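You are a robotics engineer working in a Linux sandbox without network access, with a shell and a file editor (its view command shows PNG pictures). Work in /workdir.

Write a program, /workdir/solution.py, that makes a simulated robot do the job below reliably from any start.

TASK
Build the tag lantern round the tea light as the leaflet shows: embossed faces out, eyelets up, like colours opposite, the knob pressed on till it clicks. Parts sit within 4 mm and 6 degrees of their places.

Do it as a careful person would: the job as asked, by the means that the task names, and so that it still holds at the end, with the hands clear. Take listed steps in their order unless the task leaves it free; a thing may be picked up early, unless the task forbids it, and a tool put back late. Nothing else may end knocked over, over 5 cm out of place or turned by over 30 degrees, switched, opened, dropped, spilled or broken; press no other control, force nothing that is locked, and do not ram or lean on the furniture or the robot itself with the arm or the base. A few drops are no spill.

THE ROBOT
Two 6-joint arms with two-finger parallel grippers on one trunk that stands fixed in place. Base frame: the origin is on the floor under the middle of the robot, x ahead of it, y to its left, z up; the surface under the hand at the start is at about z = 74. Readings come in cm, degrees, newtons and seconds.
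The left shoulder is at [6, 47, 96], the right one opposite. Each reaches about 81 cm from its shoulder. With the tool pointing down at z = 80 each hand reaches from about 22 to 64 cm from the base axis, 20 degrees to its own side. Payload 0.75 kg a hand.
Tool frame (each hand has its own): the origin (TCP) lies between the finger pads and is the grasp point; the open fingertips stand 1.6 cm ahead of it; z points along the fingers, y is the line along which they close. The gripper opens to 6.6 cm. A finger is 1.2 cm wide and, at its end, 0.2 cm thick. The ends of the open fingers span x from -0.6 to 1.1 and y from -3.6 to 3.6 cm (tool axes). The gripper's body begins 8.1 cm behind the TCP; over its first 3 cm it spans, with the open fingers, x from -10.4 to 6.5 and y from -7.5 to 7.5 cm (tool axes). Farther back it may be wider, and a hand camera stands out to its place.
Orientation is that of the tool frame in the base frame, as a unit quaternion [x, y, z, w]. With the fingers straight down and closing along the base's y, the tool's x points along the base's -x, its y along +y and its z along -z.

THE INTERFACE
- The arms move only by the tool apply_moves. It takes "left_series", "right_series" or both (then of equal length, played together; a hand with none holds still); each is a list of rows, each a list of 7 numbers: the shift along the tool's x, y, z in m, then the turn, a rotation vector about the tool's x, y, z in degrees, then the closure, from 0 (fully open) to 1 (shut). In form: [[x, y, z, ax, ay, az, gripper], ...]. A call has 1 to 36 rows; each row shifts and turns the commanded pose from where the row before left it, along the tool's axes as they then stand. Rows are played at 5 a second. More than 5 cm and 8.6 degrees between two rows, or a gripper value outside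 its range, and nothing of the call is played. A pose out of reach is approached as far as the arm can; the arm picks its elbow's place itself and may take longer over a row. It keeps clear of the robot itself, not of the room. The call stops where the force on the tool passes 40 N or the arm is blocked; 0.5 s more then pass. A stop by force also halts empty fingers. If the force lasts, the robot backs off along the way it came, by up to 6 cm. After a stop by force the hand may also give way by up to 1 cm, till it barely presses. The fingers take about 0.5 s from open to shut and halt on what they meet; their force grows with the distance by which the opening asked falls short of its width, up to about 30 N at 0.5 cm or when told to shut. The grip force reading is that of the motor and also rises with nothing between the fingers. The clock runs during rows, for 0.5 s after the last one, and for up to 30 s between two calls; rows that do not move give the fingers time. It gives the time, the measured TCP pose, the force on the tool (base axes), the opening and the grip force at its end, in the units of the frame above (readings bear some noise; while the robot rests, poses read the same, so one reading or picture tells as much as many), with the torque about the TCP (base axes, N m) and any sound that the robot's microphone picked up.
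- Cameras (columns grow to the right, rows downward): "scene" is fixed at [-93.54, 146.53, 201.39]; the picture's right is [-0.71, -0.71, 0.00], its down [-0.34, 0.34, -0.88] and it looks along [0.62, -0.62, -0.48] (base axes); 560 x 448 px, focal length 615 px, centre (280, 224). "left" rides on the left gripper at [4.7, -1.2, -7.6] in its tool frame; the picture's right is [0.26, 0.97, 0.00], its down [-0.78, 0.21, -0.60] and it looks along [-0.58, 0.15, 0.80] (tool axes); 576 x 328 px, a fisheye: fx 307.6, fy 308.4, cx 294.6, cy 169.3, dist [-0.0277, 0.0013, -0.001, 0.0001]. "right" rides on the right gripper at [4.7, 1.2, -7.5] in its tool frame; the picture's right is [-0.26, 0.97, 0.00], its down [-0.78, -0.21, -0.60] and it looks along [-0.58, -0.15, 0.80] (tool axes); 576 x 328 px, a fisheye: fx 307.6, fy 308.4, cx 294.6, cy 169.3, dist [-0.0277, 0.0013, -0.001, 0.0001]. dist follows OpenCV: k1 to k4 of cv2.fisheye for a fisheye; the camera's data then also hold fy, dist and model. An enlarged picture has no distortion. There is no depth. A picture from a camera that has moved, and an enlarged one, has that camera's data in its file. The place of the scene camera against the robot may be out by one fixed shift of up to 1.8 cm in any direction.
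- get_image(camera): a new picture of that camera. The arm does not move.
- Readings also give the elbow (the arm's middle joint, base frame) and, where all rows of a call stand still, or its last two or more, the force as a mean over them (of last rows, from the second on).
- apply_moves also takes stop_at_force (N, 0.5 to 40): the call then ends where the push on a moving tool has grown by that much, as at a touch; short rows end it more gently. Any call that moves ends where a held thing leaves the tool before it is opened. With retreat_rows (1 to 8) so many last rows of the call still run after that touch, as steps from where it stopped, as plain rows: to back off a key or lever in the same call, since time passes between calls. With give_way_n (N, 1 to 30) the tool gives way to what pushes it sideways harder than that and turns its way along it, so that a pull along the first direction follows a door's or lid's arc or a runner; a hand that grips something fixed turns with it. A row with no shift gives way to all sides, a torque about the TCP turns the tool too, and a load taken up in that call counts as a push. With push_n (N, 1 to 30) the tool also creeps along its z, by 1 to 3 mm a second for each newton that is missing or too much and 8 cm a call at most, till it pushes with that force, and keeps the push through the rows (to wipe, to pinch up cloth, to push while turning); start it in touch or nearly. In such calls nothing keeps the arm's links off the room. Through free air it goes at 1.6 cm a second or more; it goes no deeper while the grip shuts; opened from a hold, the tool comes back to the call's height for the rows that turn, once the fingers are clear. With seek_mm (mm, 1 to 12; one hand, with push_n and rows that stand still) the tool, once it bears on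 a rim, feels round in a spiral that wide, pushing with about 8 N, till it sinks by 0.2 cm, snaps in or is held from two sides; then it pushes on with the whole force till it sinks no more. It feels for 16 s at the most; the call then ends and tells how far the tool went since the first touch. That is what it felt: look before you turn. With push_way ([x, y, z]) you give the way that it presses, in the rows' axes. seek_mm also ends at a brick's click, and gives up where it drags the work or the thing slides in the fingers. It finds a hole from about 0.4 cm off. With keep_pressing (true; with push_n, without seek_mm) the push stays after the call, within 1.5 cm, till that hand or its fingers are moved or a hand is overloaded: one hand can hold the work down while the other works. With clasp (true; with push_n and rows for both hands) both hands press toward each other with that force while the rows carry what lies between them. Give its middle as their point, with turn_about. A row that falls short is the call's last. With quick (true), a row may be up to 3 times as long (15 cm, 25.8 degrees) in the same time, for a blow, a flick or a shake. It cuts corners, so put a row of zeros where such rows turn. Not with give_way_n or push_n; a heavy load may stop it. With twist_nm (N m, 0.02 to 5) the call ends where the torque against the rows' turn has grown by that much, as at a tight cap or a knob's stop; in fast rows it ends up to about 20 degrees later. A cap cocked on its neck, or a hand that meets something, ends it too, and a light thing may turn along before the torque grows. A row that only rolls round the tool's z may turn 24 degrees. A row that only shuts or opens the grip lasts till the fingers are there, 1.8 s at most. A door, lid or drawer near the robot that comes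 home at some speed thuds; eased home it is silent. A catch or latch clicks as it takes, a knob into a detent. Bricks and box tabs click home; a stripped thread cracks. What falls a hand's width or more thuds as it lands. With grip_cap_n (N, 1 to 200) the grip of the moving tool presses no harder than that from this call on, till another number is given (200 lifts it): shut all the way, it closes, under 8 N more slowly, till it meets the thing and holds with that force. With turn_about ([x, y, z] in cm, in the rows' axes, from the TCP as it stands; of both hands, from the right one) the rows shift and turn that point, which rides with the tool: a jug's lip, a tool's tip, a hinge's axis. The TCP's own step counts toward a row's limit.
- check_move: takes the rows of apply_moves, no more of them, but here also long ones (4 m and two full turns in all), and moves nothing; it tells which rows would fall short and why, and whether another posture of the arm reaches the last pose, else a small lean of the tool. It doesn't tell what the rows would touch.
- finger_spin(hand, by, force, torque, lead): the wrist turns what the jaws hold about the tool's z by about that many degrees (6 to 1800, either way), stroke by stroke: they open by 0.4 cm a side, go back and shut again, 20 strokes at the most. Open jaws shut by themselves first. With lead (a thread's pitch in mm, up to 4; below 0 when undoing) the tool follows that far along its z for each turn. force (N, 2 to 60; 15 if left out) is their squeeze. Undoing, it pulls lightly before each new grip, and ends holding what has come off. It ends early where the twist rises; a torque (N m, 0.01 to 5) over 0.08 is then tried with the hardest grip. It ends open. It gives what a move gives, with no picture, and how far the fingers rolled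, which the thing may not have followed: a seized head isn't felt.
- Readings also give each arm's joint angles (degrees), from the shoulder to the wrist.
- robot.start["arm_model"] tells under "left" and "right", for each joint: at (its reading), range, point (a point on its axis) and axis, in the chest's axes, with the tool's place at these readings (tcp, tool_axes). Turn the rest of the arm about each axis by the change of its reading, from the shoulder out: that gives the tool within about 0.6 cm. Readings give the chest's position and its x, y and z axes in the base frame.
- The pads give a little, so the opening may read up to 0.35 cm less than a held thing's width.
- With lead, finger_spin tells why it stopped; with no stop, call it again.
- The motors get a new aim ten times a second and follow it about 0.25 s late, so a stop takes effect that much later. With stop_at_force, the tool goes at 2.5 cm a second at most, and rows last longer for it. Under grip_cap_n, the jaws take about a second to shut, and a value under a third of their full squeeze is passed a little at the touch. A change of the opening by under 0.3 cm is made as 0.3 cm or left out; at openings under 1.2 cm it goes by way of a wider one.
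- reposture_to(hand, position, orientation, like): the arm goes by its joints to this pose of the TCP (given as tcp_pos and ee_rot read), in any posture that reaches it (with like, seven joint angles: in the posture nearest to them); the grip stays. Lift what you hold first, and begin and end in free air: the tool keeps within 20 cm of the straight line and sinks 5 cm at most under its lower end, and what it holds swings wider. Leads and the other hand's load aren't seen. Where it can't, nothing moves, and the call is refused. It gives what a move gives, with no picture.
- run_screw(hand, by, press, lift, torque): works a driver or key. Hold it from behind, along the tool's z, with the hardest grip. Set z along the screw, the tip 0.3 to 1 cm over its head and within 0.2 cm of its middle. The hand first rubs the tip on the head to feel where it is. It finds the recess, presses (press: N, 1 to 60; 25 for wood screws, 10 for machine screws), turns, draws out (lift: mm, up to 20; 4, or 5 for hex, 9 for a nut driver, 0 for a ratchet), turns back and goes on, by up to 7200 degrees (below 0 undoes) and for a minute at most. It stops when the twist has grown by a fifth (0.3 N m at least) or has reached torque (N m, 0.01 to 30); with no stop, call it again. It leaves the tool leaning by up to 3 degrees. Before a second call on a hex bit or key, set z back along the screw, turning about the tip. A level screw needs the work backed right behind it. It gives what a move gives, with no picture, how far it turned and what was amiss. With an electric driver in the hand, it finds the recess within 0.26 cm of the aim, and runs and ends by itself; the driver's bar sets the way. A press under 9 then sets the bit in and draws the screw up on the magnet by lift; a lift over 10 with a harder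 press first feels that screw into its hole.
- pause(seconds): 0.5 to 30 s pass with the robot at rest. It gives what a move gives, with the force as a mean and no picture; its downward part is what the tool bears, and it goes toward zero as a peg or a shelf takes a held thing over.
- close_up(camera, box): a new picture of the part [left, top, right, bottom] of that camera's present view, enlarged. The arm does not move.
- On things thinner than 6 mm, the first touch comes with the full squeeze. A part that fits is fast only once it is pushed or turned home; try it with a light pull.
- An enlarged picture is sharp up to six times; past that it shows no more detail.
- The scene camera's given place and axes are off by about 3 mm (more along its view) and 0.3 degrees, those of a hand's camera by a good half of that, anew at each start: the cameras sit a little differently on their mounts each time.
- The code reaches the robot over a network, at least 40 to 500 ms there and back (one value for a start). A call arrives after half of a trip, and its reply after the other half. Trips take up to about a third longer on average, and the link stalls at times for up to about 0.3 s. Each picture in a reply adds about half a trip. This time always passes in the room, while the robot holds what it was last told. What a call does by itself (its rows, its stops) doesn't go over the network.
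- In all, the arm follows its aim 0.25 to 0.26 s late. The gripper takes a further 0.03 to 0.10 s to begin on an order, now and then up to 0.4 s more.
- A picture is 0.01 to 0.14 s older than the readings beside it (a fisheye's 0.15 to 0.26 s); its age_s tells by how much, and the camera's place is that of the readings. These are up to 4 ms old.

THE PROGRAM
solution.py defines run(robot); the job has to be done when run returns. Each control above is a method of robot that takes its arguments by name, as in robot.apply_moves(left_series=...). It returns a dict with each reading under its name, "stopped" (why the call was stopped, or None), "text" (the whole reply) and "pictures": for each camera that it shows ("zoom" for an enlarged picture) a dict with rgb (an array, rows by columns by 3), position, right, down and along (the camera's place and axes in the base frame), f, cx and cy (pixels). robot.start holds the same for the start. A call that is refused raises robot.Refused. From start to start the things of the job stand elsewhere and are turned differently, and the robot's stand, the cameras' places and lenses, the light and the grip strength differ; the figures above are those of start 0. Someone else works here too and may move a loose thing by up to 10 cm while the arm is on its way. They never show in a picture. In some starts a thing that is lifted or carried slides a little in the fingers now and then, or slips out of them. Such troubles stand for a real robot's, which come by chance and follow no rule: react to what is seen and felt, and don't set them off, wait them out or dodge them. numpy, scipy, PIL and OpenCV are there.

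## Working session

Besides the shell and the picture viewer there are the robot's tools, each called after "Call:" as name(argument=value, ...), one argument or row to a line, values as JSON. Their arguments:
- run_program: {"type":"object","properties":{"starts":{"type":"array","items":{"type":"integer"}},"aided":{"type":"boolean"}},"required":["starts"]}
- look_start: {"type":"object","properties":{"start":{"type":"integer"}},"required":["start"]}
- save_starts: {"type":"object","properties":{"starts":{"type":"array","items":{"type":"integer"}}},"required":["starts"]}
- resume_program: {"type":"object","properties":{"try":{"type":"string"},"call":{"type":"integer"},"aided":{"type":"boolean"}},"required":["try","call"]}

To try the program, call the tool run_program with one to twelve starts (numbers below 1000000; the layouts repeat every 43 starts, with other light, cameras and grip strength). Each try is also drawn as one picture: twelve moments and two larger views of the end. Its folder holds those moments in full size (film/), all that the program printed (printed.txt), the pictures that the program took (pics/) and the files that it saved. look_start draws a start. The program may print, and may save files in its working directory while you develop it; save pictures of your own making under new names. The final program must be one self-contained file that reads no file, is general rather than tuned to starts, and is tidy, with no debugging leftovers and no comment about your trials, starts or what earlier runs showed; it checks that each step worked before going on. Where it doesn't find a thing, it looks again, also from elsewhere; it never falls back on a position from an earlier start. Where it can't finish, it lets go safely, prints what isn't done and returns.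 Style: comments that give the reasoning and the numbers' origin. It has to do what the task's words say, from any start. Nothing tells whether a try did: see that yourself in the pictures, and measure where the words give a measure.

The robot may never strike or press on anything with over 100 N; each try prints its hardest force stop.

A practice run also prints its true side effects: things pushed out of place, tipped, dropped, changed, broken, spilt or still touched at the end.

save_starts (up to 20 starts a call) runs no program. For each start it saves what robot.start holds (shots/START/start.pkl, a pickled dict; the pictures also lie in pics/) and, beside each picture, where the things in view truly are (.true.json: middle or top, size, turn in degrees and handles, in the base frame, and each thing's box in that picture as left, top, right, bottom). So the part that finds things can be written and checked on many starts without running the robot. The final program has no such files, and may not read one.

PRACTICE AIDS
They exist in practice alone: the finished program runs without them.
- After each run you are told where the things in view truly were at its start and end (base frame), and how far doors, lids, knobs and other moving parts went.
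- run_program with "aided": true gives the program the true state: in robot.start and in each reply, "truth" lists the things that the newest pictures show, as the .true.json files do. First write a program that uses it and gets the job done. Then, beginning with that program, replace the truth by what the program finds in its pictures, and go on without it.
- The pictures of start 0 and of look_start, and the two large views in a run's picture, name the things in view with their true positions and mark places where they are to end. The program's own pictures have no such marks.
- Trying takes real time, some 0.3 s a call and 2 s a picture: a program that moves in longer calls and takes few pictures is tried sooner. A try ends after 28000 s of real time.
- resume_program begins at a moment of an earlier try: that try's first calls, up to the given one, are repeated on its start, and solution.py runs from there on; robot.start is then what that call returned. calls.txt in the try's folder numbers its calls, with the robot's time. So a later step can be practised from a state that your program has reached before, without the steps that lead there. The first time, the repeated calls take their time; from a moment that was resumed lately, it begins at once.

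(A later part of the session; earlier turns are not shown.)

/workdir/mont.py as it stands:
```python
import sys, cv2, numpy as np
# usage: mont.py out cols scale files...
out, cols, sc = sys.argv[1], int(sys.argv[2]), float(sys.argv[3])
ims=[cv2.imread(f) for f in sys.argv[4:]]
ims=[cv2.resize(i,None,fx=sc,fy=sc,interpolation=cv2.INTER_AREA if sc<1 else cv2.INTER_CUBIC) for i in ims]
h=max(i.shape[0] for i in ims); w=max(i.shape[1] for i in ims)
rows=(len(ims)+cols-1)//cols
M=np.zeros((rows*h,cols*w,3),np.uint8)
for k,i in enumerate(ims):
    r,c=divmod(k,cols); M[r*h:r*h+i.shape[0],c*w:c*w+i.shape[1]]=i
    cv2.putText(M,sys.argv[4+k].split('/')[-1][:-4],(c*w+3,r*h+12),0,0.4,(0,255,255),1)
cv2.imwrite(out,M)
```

View /workdir/runs/054_start594/film.png

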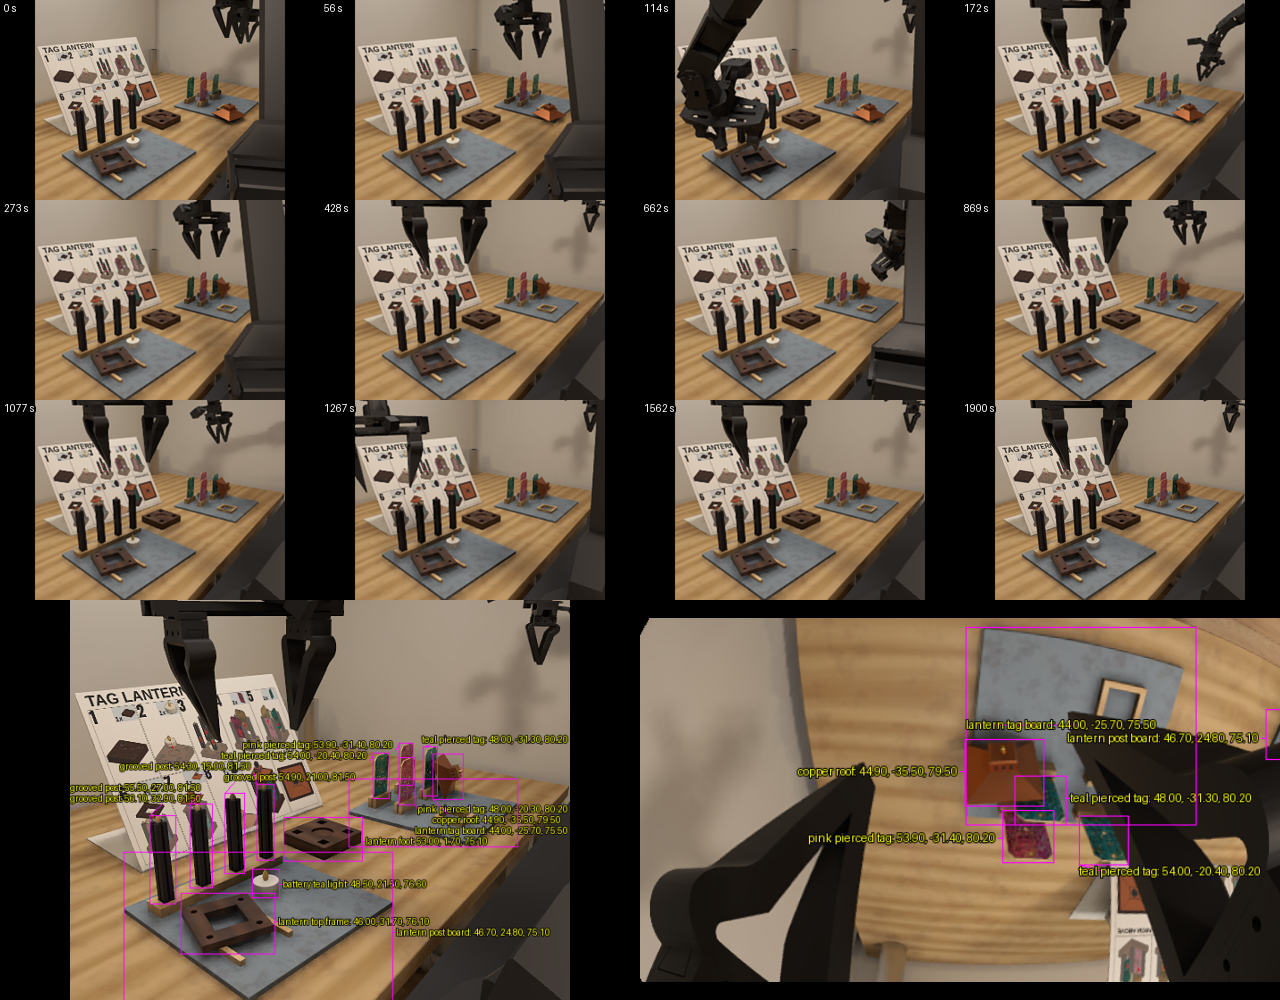

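```bash
cd /workdir && grep -n pause runs/054_start594/calls.txt; sed -n 60,125p runs/054_start594/calls.txt | tr '\n' ';'; echo; ls runs/054_start594/pics | grep png | sed -n 30,90p | tr '\n' ' '
```

```text
87:87 197.3 s pause
60 142.6 s apply_moves;61 142.7 s close_up;62 144.6 s apply_moves;63 151.3 s apply_moves;64 151.5 s get_image;65 154.4 s apply_moves;66 154.6 s get_image;67 157.3 s apply_moves;68 157.5 s get_image;69 160.6 s apply_moves;70 160.8 s get_image;71 162.5 s apply_moves;72 165.9 s apply_moves;73 166.1 s close_up;74 171.7 s apply_moves;75 171.8 s close_up;76 175.2 s apply_moves;77 176.4 s apply_moves;78 180.1 s apply_moves;79 180.3 s close_up;80 181.9 s apply_moves;81 182.0 s close_up;82 183.6 s apply_moves;83 185.4 s apply_moves;84 187.0 s apply_moves;85 188.1 s apply_moves;86 193.7 s apply_moves;87 197.3 s pause;88 198.6 s apply_moves;89 199.6 s apply_moves;90 201.5 s apply_moves;91 203.3 s apply_moves;92 204.6 s apply_moves;93 209.1 s apply_moves;94 209.2 s get_image;95 212.2 s apply_moves;96 212.3 s get_image;97 215.1 s apply_moves;98 215.2 s get_image;99 218.4 s apply_moves;100 218.5 s get_image;101 220.2 s apply_moves;102 223.4 s apply_moves;103 223.6 s close_up;104 225.1 s apply_moves;105 227.2 s apply_moves;106 227.3 s close_up;107 228.9 s apply_moves;108 231.1 s apply_moves;109 231.3 s close_up;110 232.9 s apply_moves;111 239.4 s apply_moves;112 239.5 s get_image;113 242.3 s apply_moves;114 242.4 s get_image;115 245.4 s apply_moves;116 245.5 s get_image;117 249.9 s apply_moves;118 250.1 s get_image;119 251.8 s apply_moves;120 255.0 s apply_moves;121 255.2 s close_up;122 256.8 s apply_moves;123 258.6 s apply_moves;124 258.7 s close_up;125 260.3 s apply_moves;
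071_zoom.png 073_zoom.png 077_zoom.png 080_zoom.png 084_right.png 086_right.png 088_right.png 091_right.png 094_zoom.png 097_zoom.png 1000_left.png 1002_left.png 1004_left.png 1006_left.png 1009_zoom.png 101_zoom.png 104_zoom.png 119_right.png 121_right.png 123_right.png 126_right.png 129_zoom.png 132_zoom.png 136_zoom.png 139_right.png 141_right.png 144_right.png 146_right.png 149_zoom.png 153_zoom.png 156_zoom.png 160_left.png 162_left.png 164_left.png 166_left.png 170_zoom.png 173_right.png 176_right.png 178_right.png 180_right.png 183_zoom.png 186_zoom.png 190_zoom.png 193_left.png 195_left.png 198_left.png 200_left.png 203_zoom.png 209_right.png 211_right.png 213_right.png 215_right.png 219_zoom.png 222_zoom.png 225_zoom.png 228_right.png 231_right.png 233_right.png 235_right.png 238_zoom.png 241_zoom.png 
```

```bash
cd /workdir && python mont.py chk/r.png 4 0.55 $(for n in 097 101 104 129 132 136 149 153 156 183 186 190; do ls runs/054_start594/pics/${n}_zoom.png; done) && cat dev/dev.py && cat dev/full.py dev/surv.py dev/summ.sh
```

```text
"""instrumentation for the src program"""
from load import *
import load, io, traceback, os
LOG=open('log.txt','w'); CALLS=open('moves.txt','w'); NC=[0]; T0=time.time(); TRUTH={}; NSAVE=[0]; SAVE=[True]
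def log(*a): print('%4d %4.0fs'%(NC[0],time.time()-T0),*a,file=LOG,flush=True)
def save(name,ims,cols=None,sc=1.):
    if not SAVE[0]: return
    NSAVE[0]+=1; sheet(ims,cols or min(len(ims),4),sc,out='v%04d_%03d_%s.jpg'%(NC[0],NSAVE[0],name.replace(' ','')))
_call=Link.call
def call(self,control,**kw):
    NC[0]+=1; r=_call(self,control,**kw)
    for t in r.get('truth') or []:
        L=TRUTH.setdefault(t['name'],[]); L[:]=[u for u in L if ('post' in t['name'] or 'tag' in t['name']) and 'board' not in t['name'] and np.linalg.norm(np.subtract(u['centre'],t['centre']))>2]+[t]
    if 'time_s' in r:
        side='left' if 'left_series' in kw else 'right'
        print(NC[0],control,side,len(kw.get(side+'_series',[])),{k:v for k,v in kw.items() if 'series' not in k},'t',r['time_s'],r[side+'_tcp_pos'],'q',r[side+'_joint angles'],'F',r[side+'_contact_force'],'op',r[side+'_opening'],'STOP '+str(r['stopped']) if r['stopped'] else '',[l for l in r['text'].split('\n') if not l.startswith(('time_s','left_','right_','chest','truth','left joints allow','right joints allow'))],file=CALLS,flush=True)
    return r
Link.call=call
MID={'foot':-1.1,'tea light':1.8,'frame':.5,'roof':1.575,'knob':0,'post':6.7,'tag':5.4}
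def err(part):
    key={'post':'grooved','tag':'pierced','roof':'copper'}.get(part.name,part.name); c=apply(part.world,[0,0,MID[part.name]])
    ts=[t for n,L in TRUTH.items() if key in n for t in L]
    s='%s at %s yaw %.0f tilt %.1f'%(part.name,c,yaw_of(part.world),tilt_of(part.world))
    if not ts: return s
    t=min(ts,key=lambda t:np.linalg.norm(c-t['centre']))
    return s+' | err %s yaw %.0f true tilt %s'%(c-t['centre'],wrap(yaw_of(part.world)-t['yaw'],90),t['tilt'])
def after(cls,name):
    def deco(g):
        f=getattr(cls,name)
        def w(self,*a,**k):
            r=f(self,*a,**k); g(self,r,*a,**k); return r
        setattr(cls,name,w)
    return deco
LAST=[None]
@after(Fit,'polish')
def _(self,r,*a,**k): LAST[0]=self
def show(name,F=None,sc=1.):
    F=F or LAST[0]; save(name,[overlay(v,F.targets) for v in F.views],sc=sc)
@after(Survey,'examine')
def _(self,r,arm,part,place,*a): log('  examine',part.name,place,'share %.2f'%r[0]); save('ex_'+part.name,[overlay(r[1],[part])])
@after(Survey,'solve_offsets')
def _(self,r,s):
    if len(s)==6: log('offsets',self.left.offsets,self.right.offsets,'misfit %.1f'%r,err(self.foot))
@after(Survey,'inspect')
def _(self,r,arm,part,place): log('inspect',r,np.array(LAST[0].support()),err(part)); show('in_'+part.name)
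@after(Survey,'find_board')
def _(self,r,*a): log('board',[round(LAST[0].support(p)[0],2) for p in r],err(r[0]),err(r[-1])); show('board')
@after(Survey,'overlook')
def _(self,r,*a): save('over',[v.rgb[::-1,::-1,::-1].clip(0,255).astype('u1') for v in r])
SEAT=[None]
def before(cls,name):
    def deco(g):
        f=getattr(cls,name)
        def w(self,*a,**k):
            g(self,*a,**k); return f(self,*a,**k)
        setattr(cls,name,w)
    return deco
def grip_text(G):
    z=G[:3,2]; return 'lean %.0f toward %.0f x %s'%(np.arccos(np.clip(-z[2],-1,1))/RAD,bearing(z),G[:3,0])
@after(Hands,'plan')
def _(self,r,arm,part,*a):
    if r is None: log('plan NONE',part.name); dump(f'fail_{NC[0]}_plan',self); return
    log('plan',arm.side,part.name,'pick',grip_text(part.world@r[0]),'seat',grip_text(r[2]@r[0]),r[2][:3,3],'tilt',round(tilt_of(r[2])),'q',*[q.round() for q in (arm.posture(part.world@r[0]),arm.posture(r[2]@r[0])) if q is not None])
@before(Builder,'recover')
def _(self,part,trouble):
    log('!! RECOVER',part.name,repr(trouble),[f'{f.name}:{f.lineno}' for f in traceback.extract_tb(trouble.__traceback__) if f.name!='w'])
    checkpoint(self,'rec%d'%NC[0])
    if isinstance(trouble,Lost): log('   support',np.array(LAST[0].support())); show('lost')
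@after(Arm,'bear_down')
def _(self,r,j,d): log('  bear %.1f'%d,difference(self.pose(),self.pose(j)),'F',self.reading('contact_force'),self.reading('ft_torque'),r['stopped'] or '',[l for l in r['text'].split('\n') if 'heard' in l])
@after(Hands,'take')
def _(self,r,arm,part,*a): log('took',np.array(LAST[0].support()),'open',arm.reading('opening'),'F',arm.reading('contact_force'),err(part))
@before(Arm,'settle')
def _(self,T,within=0,*a,**k):
    if within==.1: show('take'); log('  at grip',np.array(LAST[0].support()),err(LAST[0].targets[0]))
@after(Arm,'settle')
def _(self,r,T,within=0,tries=0,point=(0,0,0)): log('  settled',(apply(self.pose(),point)-apply(T,point))*10,'mm')
@before(Builder,'insert')
def _(self,arm,joint,seat,base): SEAT[0]=(seat,base,joint,arm.held)
def rel(self):
    seat,base,joint,part=SEAT[0]; e=inverse(self.aim(seat,base))@part.world
    return 'rel %s %s'%(e[:3,3]-[0,0,joint.depth],turn_of(e).round(1))
@after(Hands,'measure')
def _(self,F,arm,base,*a,**k):
    log('  measure',rel(self),*(['grooves',np.array([apply(inverse(arm.held.world)@p.world,(POST_LENGTH-1)*UP)[:2] for p in base]).round(2).tolist()] if arm.held.name=='tag' else []),'own/side',*['%.2f/%d'%Fit(vs,[arm.held],[arm.pads]).support() for vs in ([v for v in F.views if v.camera is arm.camera],[v for v in F.views if v.camera is not arm.camera])],'sup',[round(F.support(b)[0],2) for b in F.targets],'pads',arm.pads.T[:3,3],turn_of(arm.pads.T).round(1),'tops',[(apply(b.T,POST_LENGTH*UP)[:2]-PITCH*np.sign(b.T[:2,3])).round(2).tolist() for b in base if b.shape is POST]); show('m_'+arm.held.name,F)
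@after(Arm,'line')
def _(self,r,*poses,**k):
    if k.get('free',True)==False: log('  touchy line miss',difference(self.pose(),poses[-1]),'F',self.reading('contact_force'))
@after(Builder,'confirm')
def _(self,r,arm,part,seat):
    e=inverse(seat.world)@part.world; log('confirm',r,e[:3,3],turn_of(e).round(1),np.array(LAST[0].support(part)),err(part)); show('c_'+part.name)
@after(Hands,'line_up')
def _(self,r,arm,goal,points,within):
    grip=arm.pads.T@arm.held.T; m=points.mean(0); z=apply(goal,m)[2]; pt=apply(grip,m)
    log('  lined up',((apply(inverse(goal)@arm.pose(arm.dipped(arm.joints(),pt,z))@grip,points)-points)[:,:2]*10).round(1).tolist(),rel(self))
@after(Hands,'dip')
def _(self,r,arm,d): log('  dipped',rel(self),'F',arm.reading('contact_force'))
@after(Hands,'side_views')
def _(self,r,*a): log('  side %.2f'%LAST[0].support()[0],err(self.foot))
KD=[]
@after(Arm,'play')
def _(self,r,*a,**k):
    q=self.joints(); c=self.kinematics.solve(self.command,q)
    if c is None or r['stopped']: return
    T,P,A=self.kinematics.chain(q); F=np.array(self.reading('contact_force')); M=np.array(self.reading('ft_torque'))
    KD.append(np.r_[self.side=='left',c-q,np.cross(A,(T[:3,3]-P)/100)@F+A@M])
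    if len(KD)%20==0: np.save('kd.npy',KD)
@after(Builder,'find_lantern')
def _(self,r,arm): log('foot',np.array(LAST[0].support()),err(self.foot))
@after(Builder,'building_place')
def _(self,r,*a): log('place',bool(a),r[:2,3],round(yaw_of(r)),r is self.foot.T)
@after(Builder,'fit')
def _(self,r,arm,part,*a): checkpoint(self,'%02d'%len(self.built))
SHAPES={k:v for k,v in vars(load).items() if isinstance(v,Shape)}
class P(pickle.Pickler):
    def persistent_id(self,o):
        if isinstance(o,Link): return 'link'
        if isinstance(o,Shape):
            for k,v in SHAPES.items():
                if v is o: return k
def checkpoint(cell,name):
    with open(f'cp_{name}.pkl','wb') as f: P(f).dump((NC[0],cell))
    log('== checkpoint',name)
def dump(name,cell,*extra):
    with open(f'{name}.pkl','wb') as f: P(f).dump(({k:v for k,v in cell.link.readings.items() if k not in('pictures','truth')},cell,extra))
def offline(path):
    class R: start={}
    link=Link(R)
    class U(pickle.Unpickler):
        def persistent_load(self,k): return link if k=='link' else SHAPES[k]
    link.readings,cell,extra=U(open(path,'rb')).load(); return cell,extra
def dump_on_trouble(cls,name):
    f=getattr(cls,name)
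    def w(self,*a,**k):
        try: return f(self,*a,**k)
        except Trouble as t:
            log('!!',name,t)
            try: dump(f'fail_{NC[0]}_{name}',self,[list(x) if hasattr(x,'__next__') else x for x in a],k)
            except Exception as e: log('no dump',e)
            raise
    setattr(cls,name,w)
for n in ('travel','viewpoint'): dump_on_trouble(Cell,n)
def restore(robot,path):
    link=Link(robot)
    class U(pickle.Unpickler):
        def persistent_load(self,k): return link if k=='link' else SHAPES[k]
    NC[0],cell=U(open(path,'rb')).load(); return cell

@after(Survey,'find_mount')
def _(self,r,arm): log('mount',arm.side,np.array(LAST[0].support()),(inverse(LAST[0].start[0])@arm.mount)[:3,3])
@after(Hands,'find_in_hand')
def _(self,r,arm):
    F=Fit(LAST[0].views,[arm.held],[arm.pads,self.other(arm).hand]); F.search(2).run(); log('in hand',np.array(F.support()),arm.pads.T[:3,3],turn_of(arm.pads.T).round(1),err(arm.held)); show('inhand',F)
@after(Survey,'look_again')
def _(self,r,arm,part): log('look again',r,np.array(LAST[0].support()),err(part)); show('again')
@after(Hands,'set_down')
def _(self,r,arm,seat): log('set down',err(arm.held),'F',arm.reading('contact_force'))
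@after(Builder,'right_post')
def _(self,r,arm,post): log('righted',arm.side,err(post))
_cp=Builder.check_post
def check_post(self,post,views):
    s=Fit(views,[post],[post]).support(); last=LAST[0]
    try: _cp(self,post,views)
    finally:
        if s[0]<.6: log('  check post',np.array(s),(post.T-self.seats[post])[:3,3],round(tilt_of(post.T),1))
Builder.check_post=check_post
import sys; sys.path.insert(0,'/workdir/dev')
from dev import *
def run(robot):
    try:
        c=Builder(robot); c.build(); c.clear_hands(); log('ALL DONE')
    except Exception: log(traceback.format_exc())
import sys; sys.path.insert(0,'/workdir/dev')
from dev import *
_tt=Survey.try_turns
_pic=Cell.picture
@after(Survey,'overlook')
def _(self,r,*a): dump('over_%d'%NC[0],self,r)
_ex=Survey.examine
FIRST=[None]
def examine(self,arm,part,place):
    r=_ex(self,arm,part,place); FIRST[0]=(part,r[1]) if part.name=='tea light' and r[0]>.44 else None; return r
Survey.examine=examine
def picture(self,*a,**k):
    v=_pic(self,*a,**k)
    if FIRST[0]: dump('two_%d'%NC[0],self,FIRST[0][1],v,TRUTH); FIRST[0]=None
    return v
Cell.picture=picture
def run(robot):
    try:
        c=Builder(robot); c.survey(); log('ALL DONE')
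    except Exception: log(traceback.format_exc())
#!/bin/bash
# summary of a run
for d in /workdir/runs/$1_start*; do echo "== $(basename $d): $(grep -c 'confirm True' $d/log.txt) in; $(tail -2 $d/log.txt | grep -v '^$' | tail -1 | cut -c1-110); measures $(grep -c ' measure ' $d/log.txt)"; grep -h "RECOVER\|confirm False\|plan NONE" $d/log.txt | cut -c1-${2:-130} | head -${3:-6}; grep -h -o "^[0-9]* .*heard: [a-z]*" $d/moves.txt | awk '{printf "%s:%s ",$1,$NF}'; echo; done
```

View /workdir/chk/r.png

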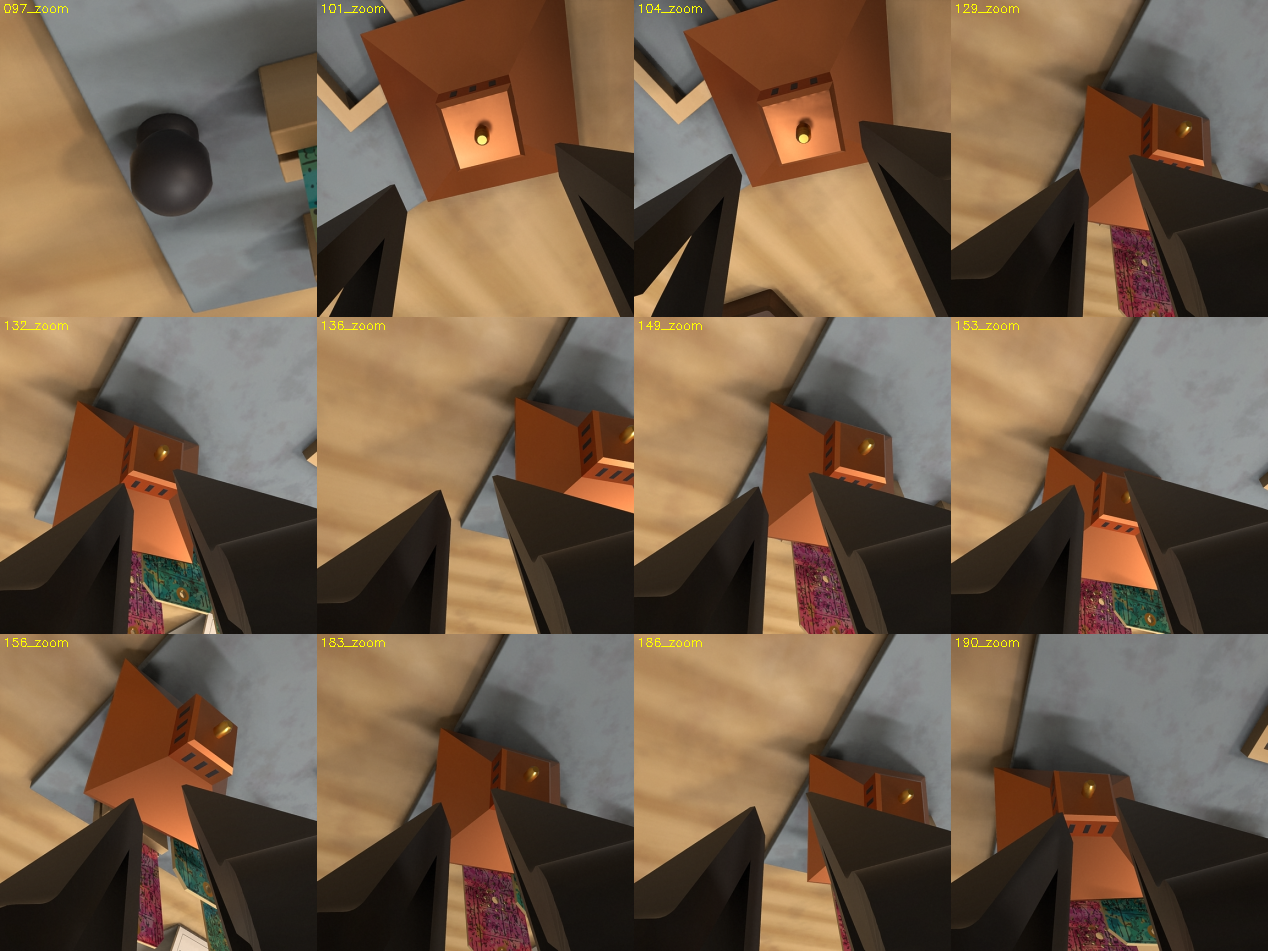

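```bash
cd /workdir && ls -d runs/*_start* | wc -l; for f in runs/*_start*/log.txt; do if grep -q "Slipped(" $f; then d=$(dirname $f); echo "$(basename $d) | $(grep -h 'Slipped(' $f | sed -E 's/.*RECOVER ([a-z ]+) Slipped.*\[(.*)\]/\1: \2/' | tr -d "'" | sed -E 's/:[0-9]+//g; s/keep_trying, <lambda>, //; s/, (follow|play)//g' | tr '\n' ';' | cut -c1-110) | $(grep -A400 'Slipped(' $f | grep -m1 'inspect True' | sed -E 's/.*\] ([a-z ]+ at .*)/\1/' | cut -c1-120) | $(tail -3 $f | grep -c 'ALL DONE')"; fi; done; grep -l slipped runs/*/printed.txt | wc -l; grep -H "slipped" runs/*/printed.txt | sed 's/.printed.txt//; s/runs.//' | cut -c1-60 | uniq -c
```

```text
251
036_start29 | frame: place, lift, line;roof: place, lift, line; | frame at [40.82 26.63 75.79] yaw 18 tilt 13.8 | err [ 0.32 -0.07 -0.01] yaw -0 true tilt 14 | 1
036_start88 | roof: lay_anew, lift, line; | roof at [ 33.83 -16.23  77.3 ] yaw 73 tilt 1.7 | err [-0.27 -0.03 -0.2 ] yaw 0 true tilt 2 | 1
037_start109 | roof: place, lift, line; | roof at [ 33.41 -35.14  77.19] yaw 1 tilt 0.5 | err [ 0.31  0.56 -0.21] yaw -1 true tilt 0 | 1
039_start93 | frame: place, insert, travel; | frame at [51.05  6.45 74.46] yaw 71 tilt 0.3 | err [ 0.35  0.45 -0.04] yaw 1 true tilt 180 | 1
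042_start268 | frame: place, lift, line; | frame at [41.25 37.   75.65] yaw 23 tilt 12.0 | err [-0.55 -0.4  -0.05] yaw -1 true tilt 12 | 1
045_start315 | roof: place, lift, line; | roof at [ 29.27 -32.72  76.41] yaw -3 tilt 0.4 | err [-0.23  0.38 -0.19] yaw -0 true tilt 0 | 1
051_start431 | frame: place, insert, travel; | frame at [64.66 -4.29 74.39] yaw 55 tilt 0.3 | err [ 0.16 -0.19 -0.11] yaw -1 true tilt 0 | 0
051_start458 | roof: place, insert, travel; | roof at [ 42.03 -27.06  77.42] yaw 63 tilt 2.7 | err [ 0.43  0.74 -0.08] yaw 1 true tilt 3 | 1
12
      1 034_start31:tea light: it slipped out of the fingers; trying
      1 036_start29:frame: the frame has slipped out of the fingers;
      1 036_start29:roof: the roof has slipped out of the fingers; t
      1 036_start88:roof: the roof has slipped out of the fingers; t
      1 037_start109:roof: the roof has slipped out of the fingers; 
      1 039_start93:frame: the frame has slipped out of the fingers;
      1 042_start268:frame: the frame has slipped out of the fingers
      1 045_start315:roof: the roof has slipped out of the fingers; 
      1 051_start431:frame: the frame has slipped out of the fingers
      1 051_start458:roof: the roof has slipped out of the fingers; 
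      1 053_start38:frame: the frame has slipped out of the fingers;
      1 054_start594:roof: the roof has slipped out of the fingers; 
      1 054_start601:roof: the roof has slipped out of the fingers; 
```

```bash
cd /workdir/dev && cat ed.py load.py | head -80 && grep -n "LOOKS\|look\.\|examine\|try_turns\|inspect(" ../src/*.py
```

```text
def sub(f,a,b,n=1):
    f='/workdir/src/'+f if '/' not in f else f
    s=open(f).read(); assert s.count(a)>=1,(f,a); assert n==0 or s.count(a)==1,('many',f,a); open(f,'w').write(s.replace(a,b))
def cut(f,a,b,new):
    f='/workdir/src/'+f; s=open(f).read(); i=s.index(a); j=s.index(b,i) if b else len(s); open(f,'w').write(s[:i]+new+s[j:])
import glob,pickle,sys,time
for _f in sorted(glob.glob('/workdir/src/p*.py')): exec(compile(open(_f).read(),_f,'exec'))
np.set_printoptions(precision=2,suppress=True,linewidth=170)
def overlay(view,bodies,gamma=.7,hand=False):
    im=(np.clip(view.rgb[:,:,::-1]/255,0,1)**gamma*255).astype('u1').copy()
    for b in bodies:
        e=Edges(view,b,bodies,[],most=600)
        if not e.count: continue
        m,w=nearest_edge(e,3)
        for u,mm,ww in zip(e.pixels,m,w):
            col=(0,255,0) if abs(mm)<1.6 and ww>.25 else (0,0,255)
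            cv2.circle(im,(int((u[0]-.5)*16),int((u[1]-.5)*16)),13,col,-1,cv2.LINE_AA,4)
    if hand:
        for b in view.blockers:
            for c in (b.shape.corners[:32],b.shape.corners[32:64]) if len(b.shape.corners)>100 and b.name in('left','right') else ():
                P=apply(b.world,c); H=ConvexHull(c)
                S=np.vstack([P[s[i]]+np.linspace(0,1,30)[:,None]*(P[s[(i+1)%3]]-P[s[i]]) for s in H.simplices for i in range(3)])
                S=S[(S-view.camera.at)@view.camera.world[:3,2]>.3]
                for u in view.project(S):
                    if abs(u).max()<2000: cv2.circle(im,(int(u[0]),int(u[1])),1,(255,255,0),-1)
    return im
def sheet(ims,cols=3,sc=1.,out='/tmp/a.png',names=None):
    ims=[cv2.resize(i,None,fx=sc,fy=sc,interpolation=cv2.INTER_AREA if sc<1 else cv2.INTER_CUBIC) if sc!=1 else i for i in ims]
    h=max(i.shape[0] for i in ims); w=max(i.shape[1] for i in ims); rows=(len(ims)+cols-1)//cols
    M=np.zeros((rows*h,cols*w,3),np.uint8)
    for k,i in enumerate(ims):
        r,c=divmod(k,cols); M[r*h:r*h+i.shape[0],c*w:c*w+i.shape[1]]=i
        cv2.putText(M,str(names[k] if names else k),(c*w+3,r*h+13),0,0.45,(0,255,255),1)
    cv2.imwrite(out,M)
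def campose(p): return pose(p['position'],np.array([p['right'],p['down'],p['along']]).T)
../src/p55_survey.py:59:LOOKS = {FOOT: Look(is_dark_wood, 10, 76.0, FOOT_HEIGHT, 1.2, QUARTER, 3),
../src/p55_survey.py:143:        look = LOOKS[FOOT]
../src/p55_survey.py:147:                    points = np.r_[spot, look.height] + square_stack((6, 0))
../src/p55_survey.py:150:                    score = patches([self.overview(arm)], look.test, look.width, [look.height])
../src/p55_survey.py:155:                        share, view = self.examine(arm, self.foot, place)
../src/p55_survey.py:156:                        if share > 0.75 or self.try_turns([view], self.foot, self.foot.at) > 0.75:
../src/p55_survey.py:227:    def examine(self, arm, part, place):
../src/p55_survey.py:229:        look = LOOKS[part.shape]
../src/p55_survey.py:230:        half = 0.6 * look.width
../src/p55_survey.py:231:        view = self.picture(arm, np.r_[place, look.height] + square_stack((half, -1), (half, 2)), 1.5)
../src/p55_survey.py:233:        return self.try_turns([view], part, [*place, self.ground(place) + look.origin]), view
../src/p55_survey.py:235:    def try_turns(self, views, part, at):
../src/p55_survey.py:236:        look = LOOKS[part.shape]
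../src/p55_survey.py:237:        part.doubt = np.array([0.7, 0.7, look.depth, look.tilt, look.tilt, 6])
../src/p55_survey.py:238:        return best_of(part, [pose(at, R) for R in look.turns],
../src/p55_survey.py:245:        if part.shape not in LOOKS:
../src/p55_survey.py:247:        look, other = LOOKS[part.shape], self.other(arm)
../src/p55_survey.py:250:            score = patches(views or self.overlook(arm, again), look.test, look.width, [look.height], self.things)
../src/p55_survey.py:255:                    if self.inspect(arm, part, place):
../src/p55_survey.py:282:    def inspect(self, arm, part, place):
../src/p55_survey.py:285:        look = LOOKS[part.shape]
../src/p55_survey.py:286:        points = np.r_[place, look.height] + square_stack((0.4 * look.width, 0))
../src/p55_survey.py:292:        distance = 15 + look.width
../src/p55_survey.py:295:            share, first = self.examine(arm, part, place)
../src/p55_survey.py:303:                self.try_turns([first, second], part, part.at)
../src/p60_job.py:261:        elif not self.inspect(arm, part, part.middle[:2]):
../src/p70_build.py:128:        foot, look = self.foot, LOOKS[FOOT]
../src/p70_build.py:137:            score = patches([overview], look.test, look.width, [look.height])
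```

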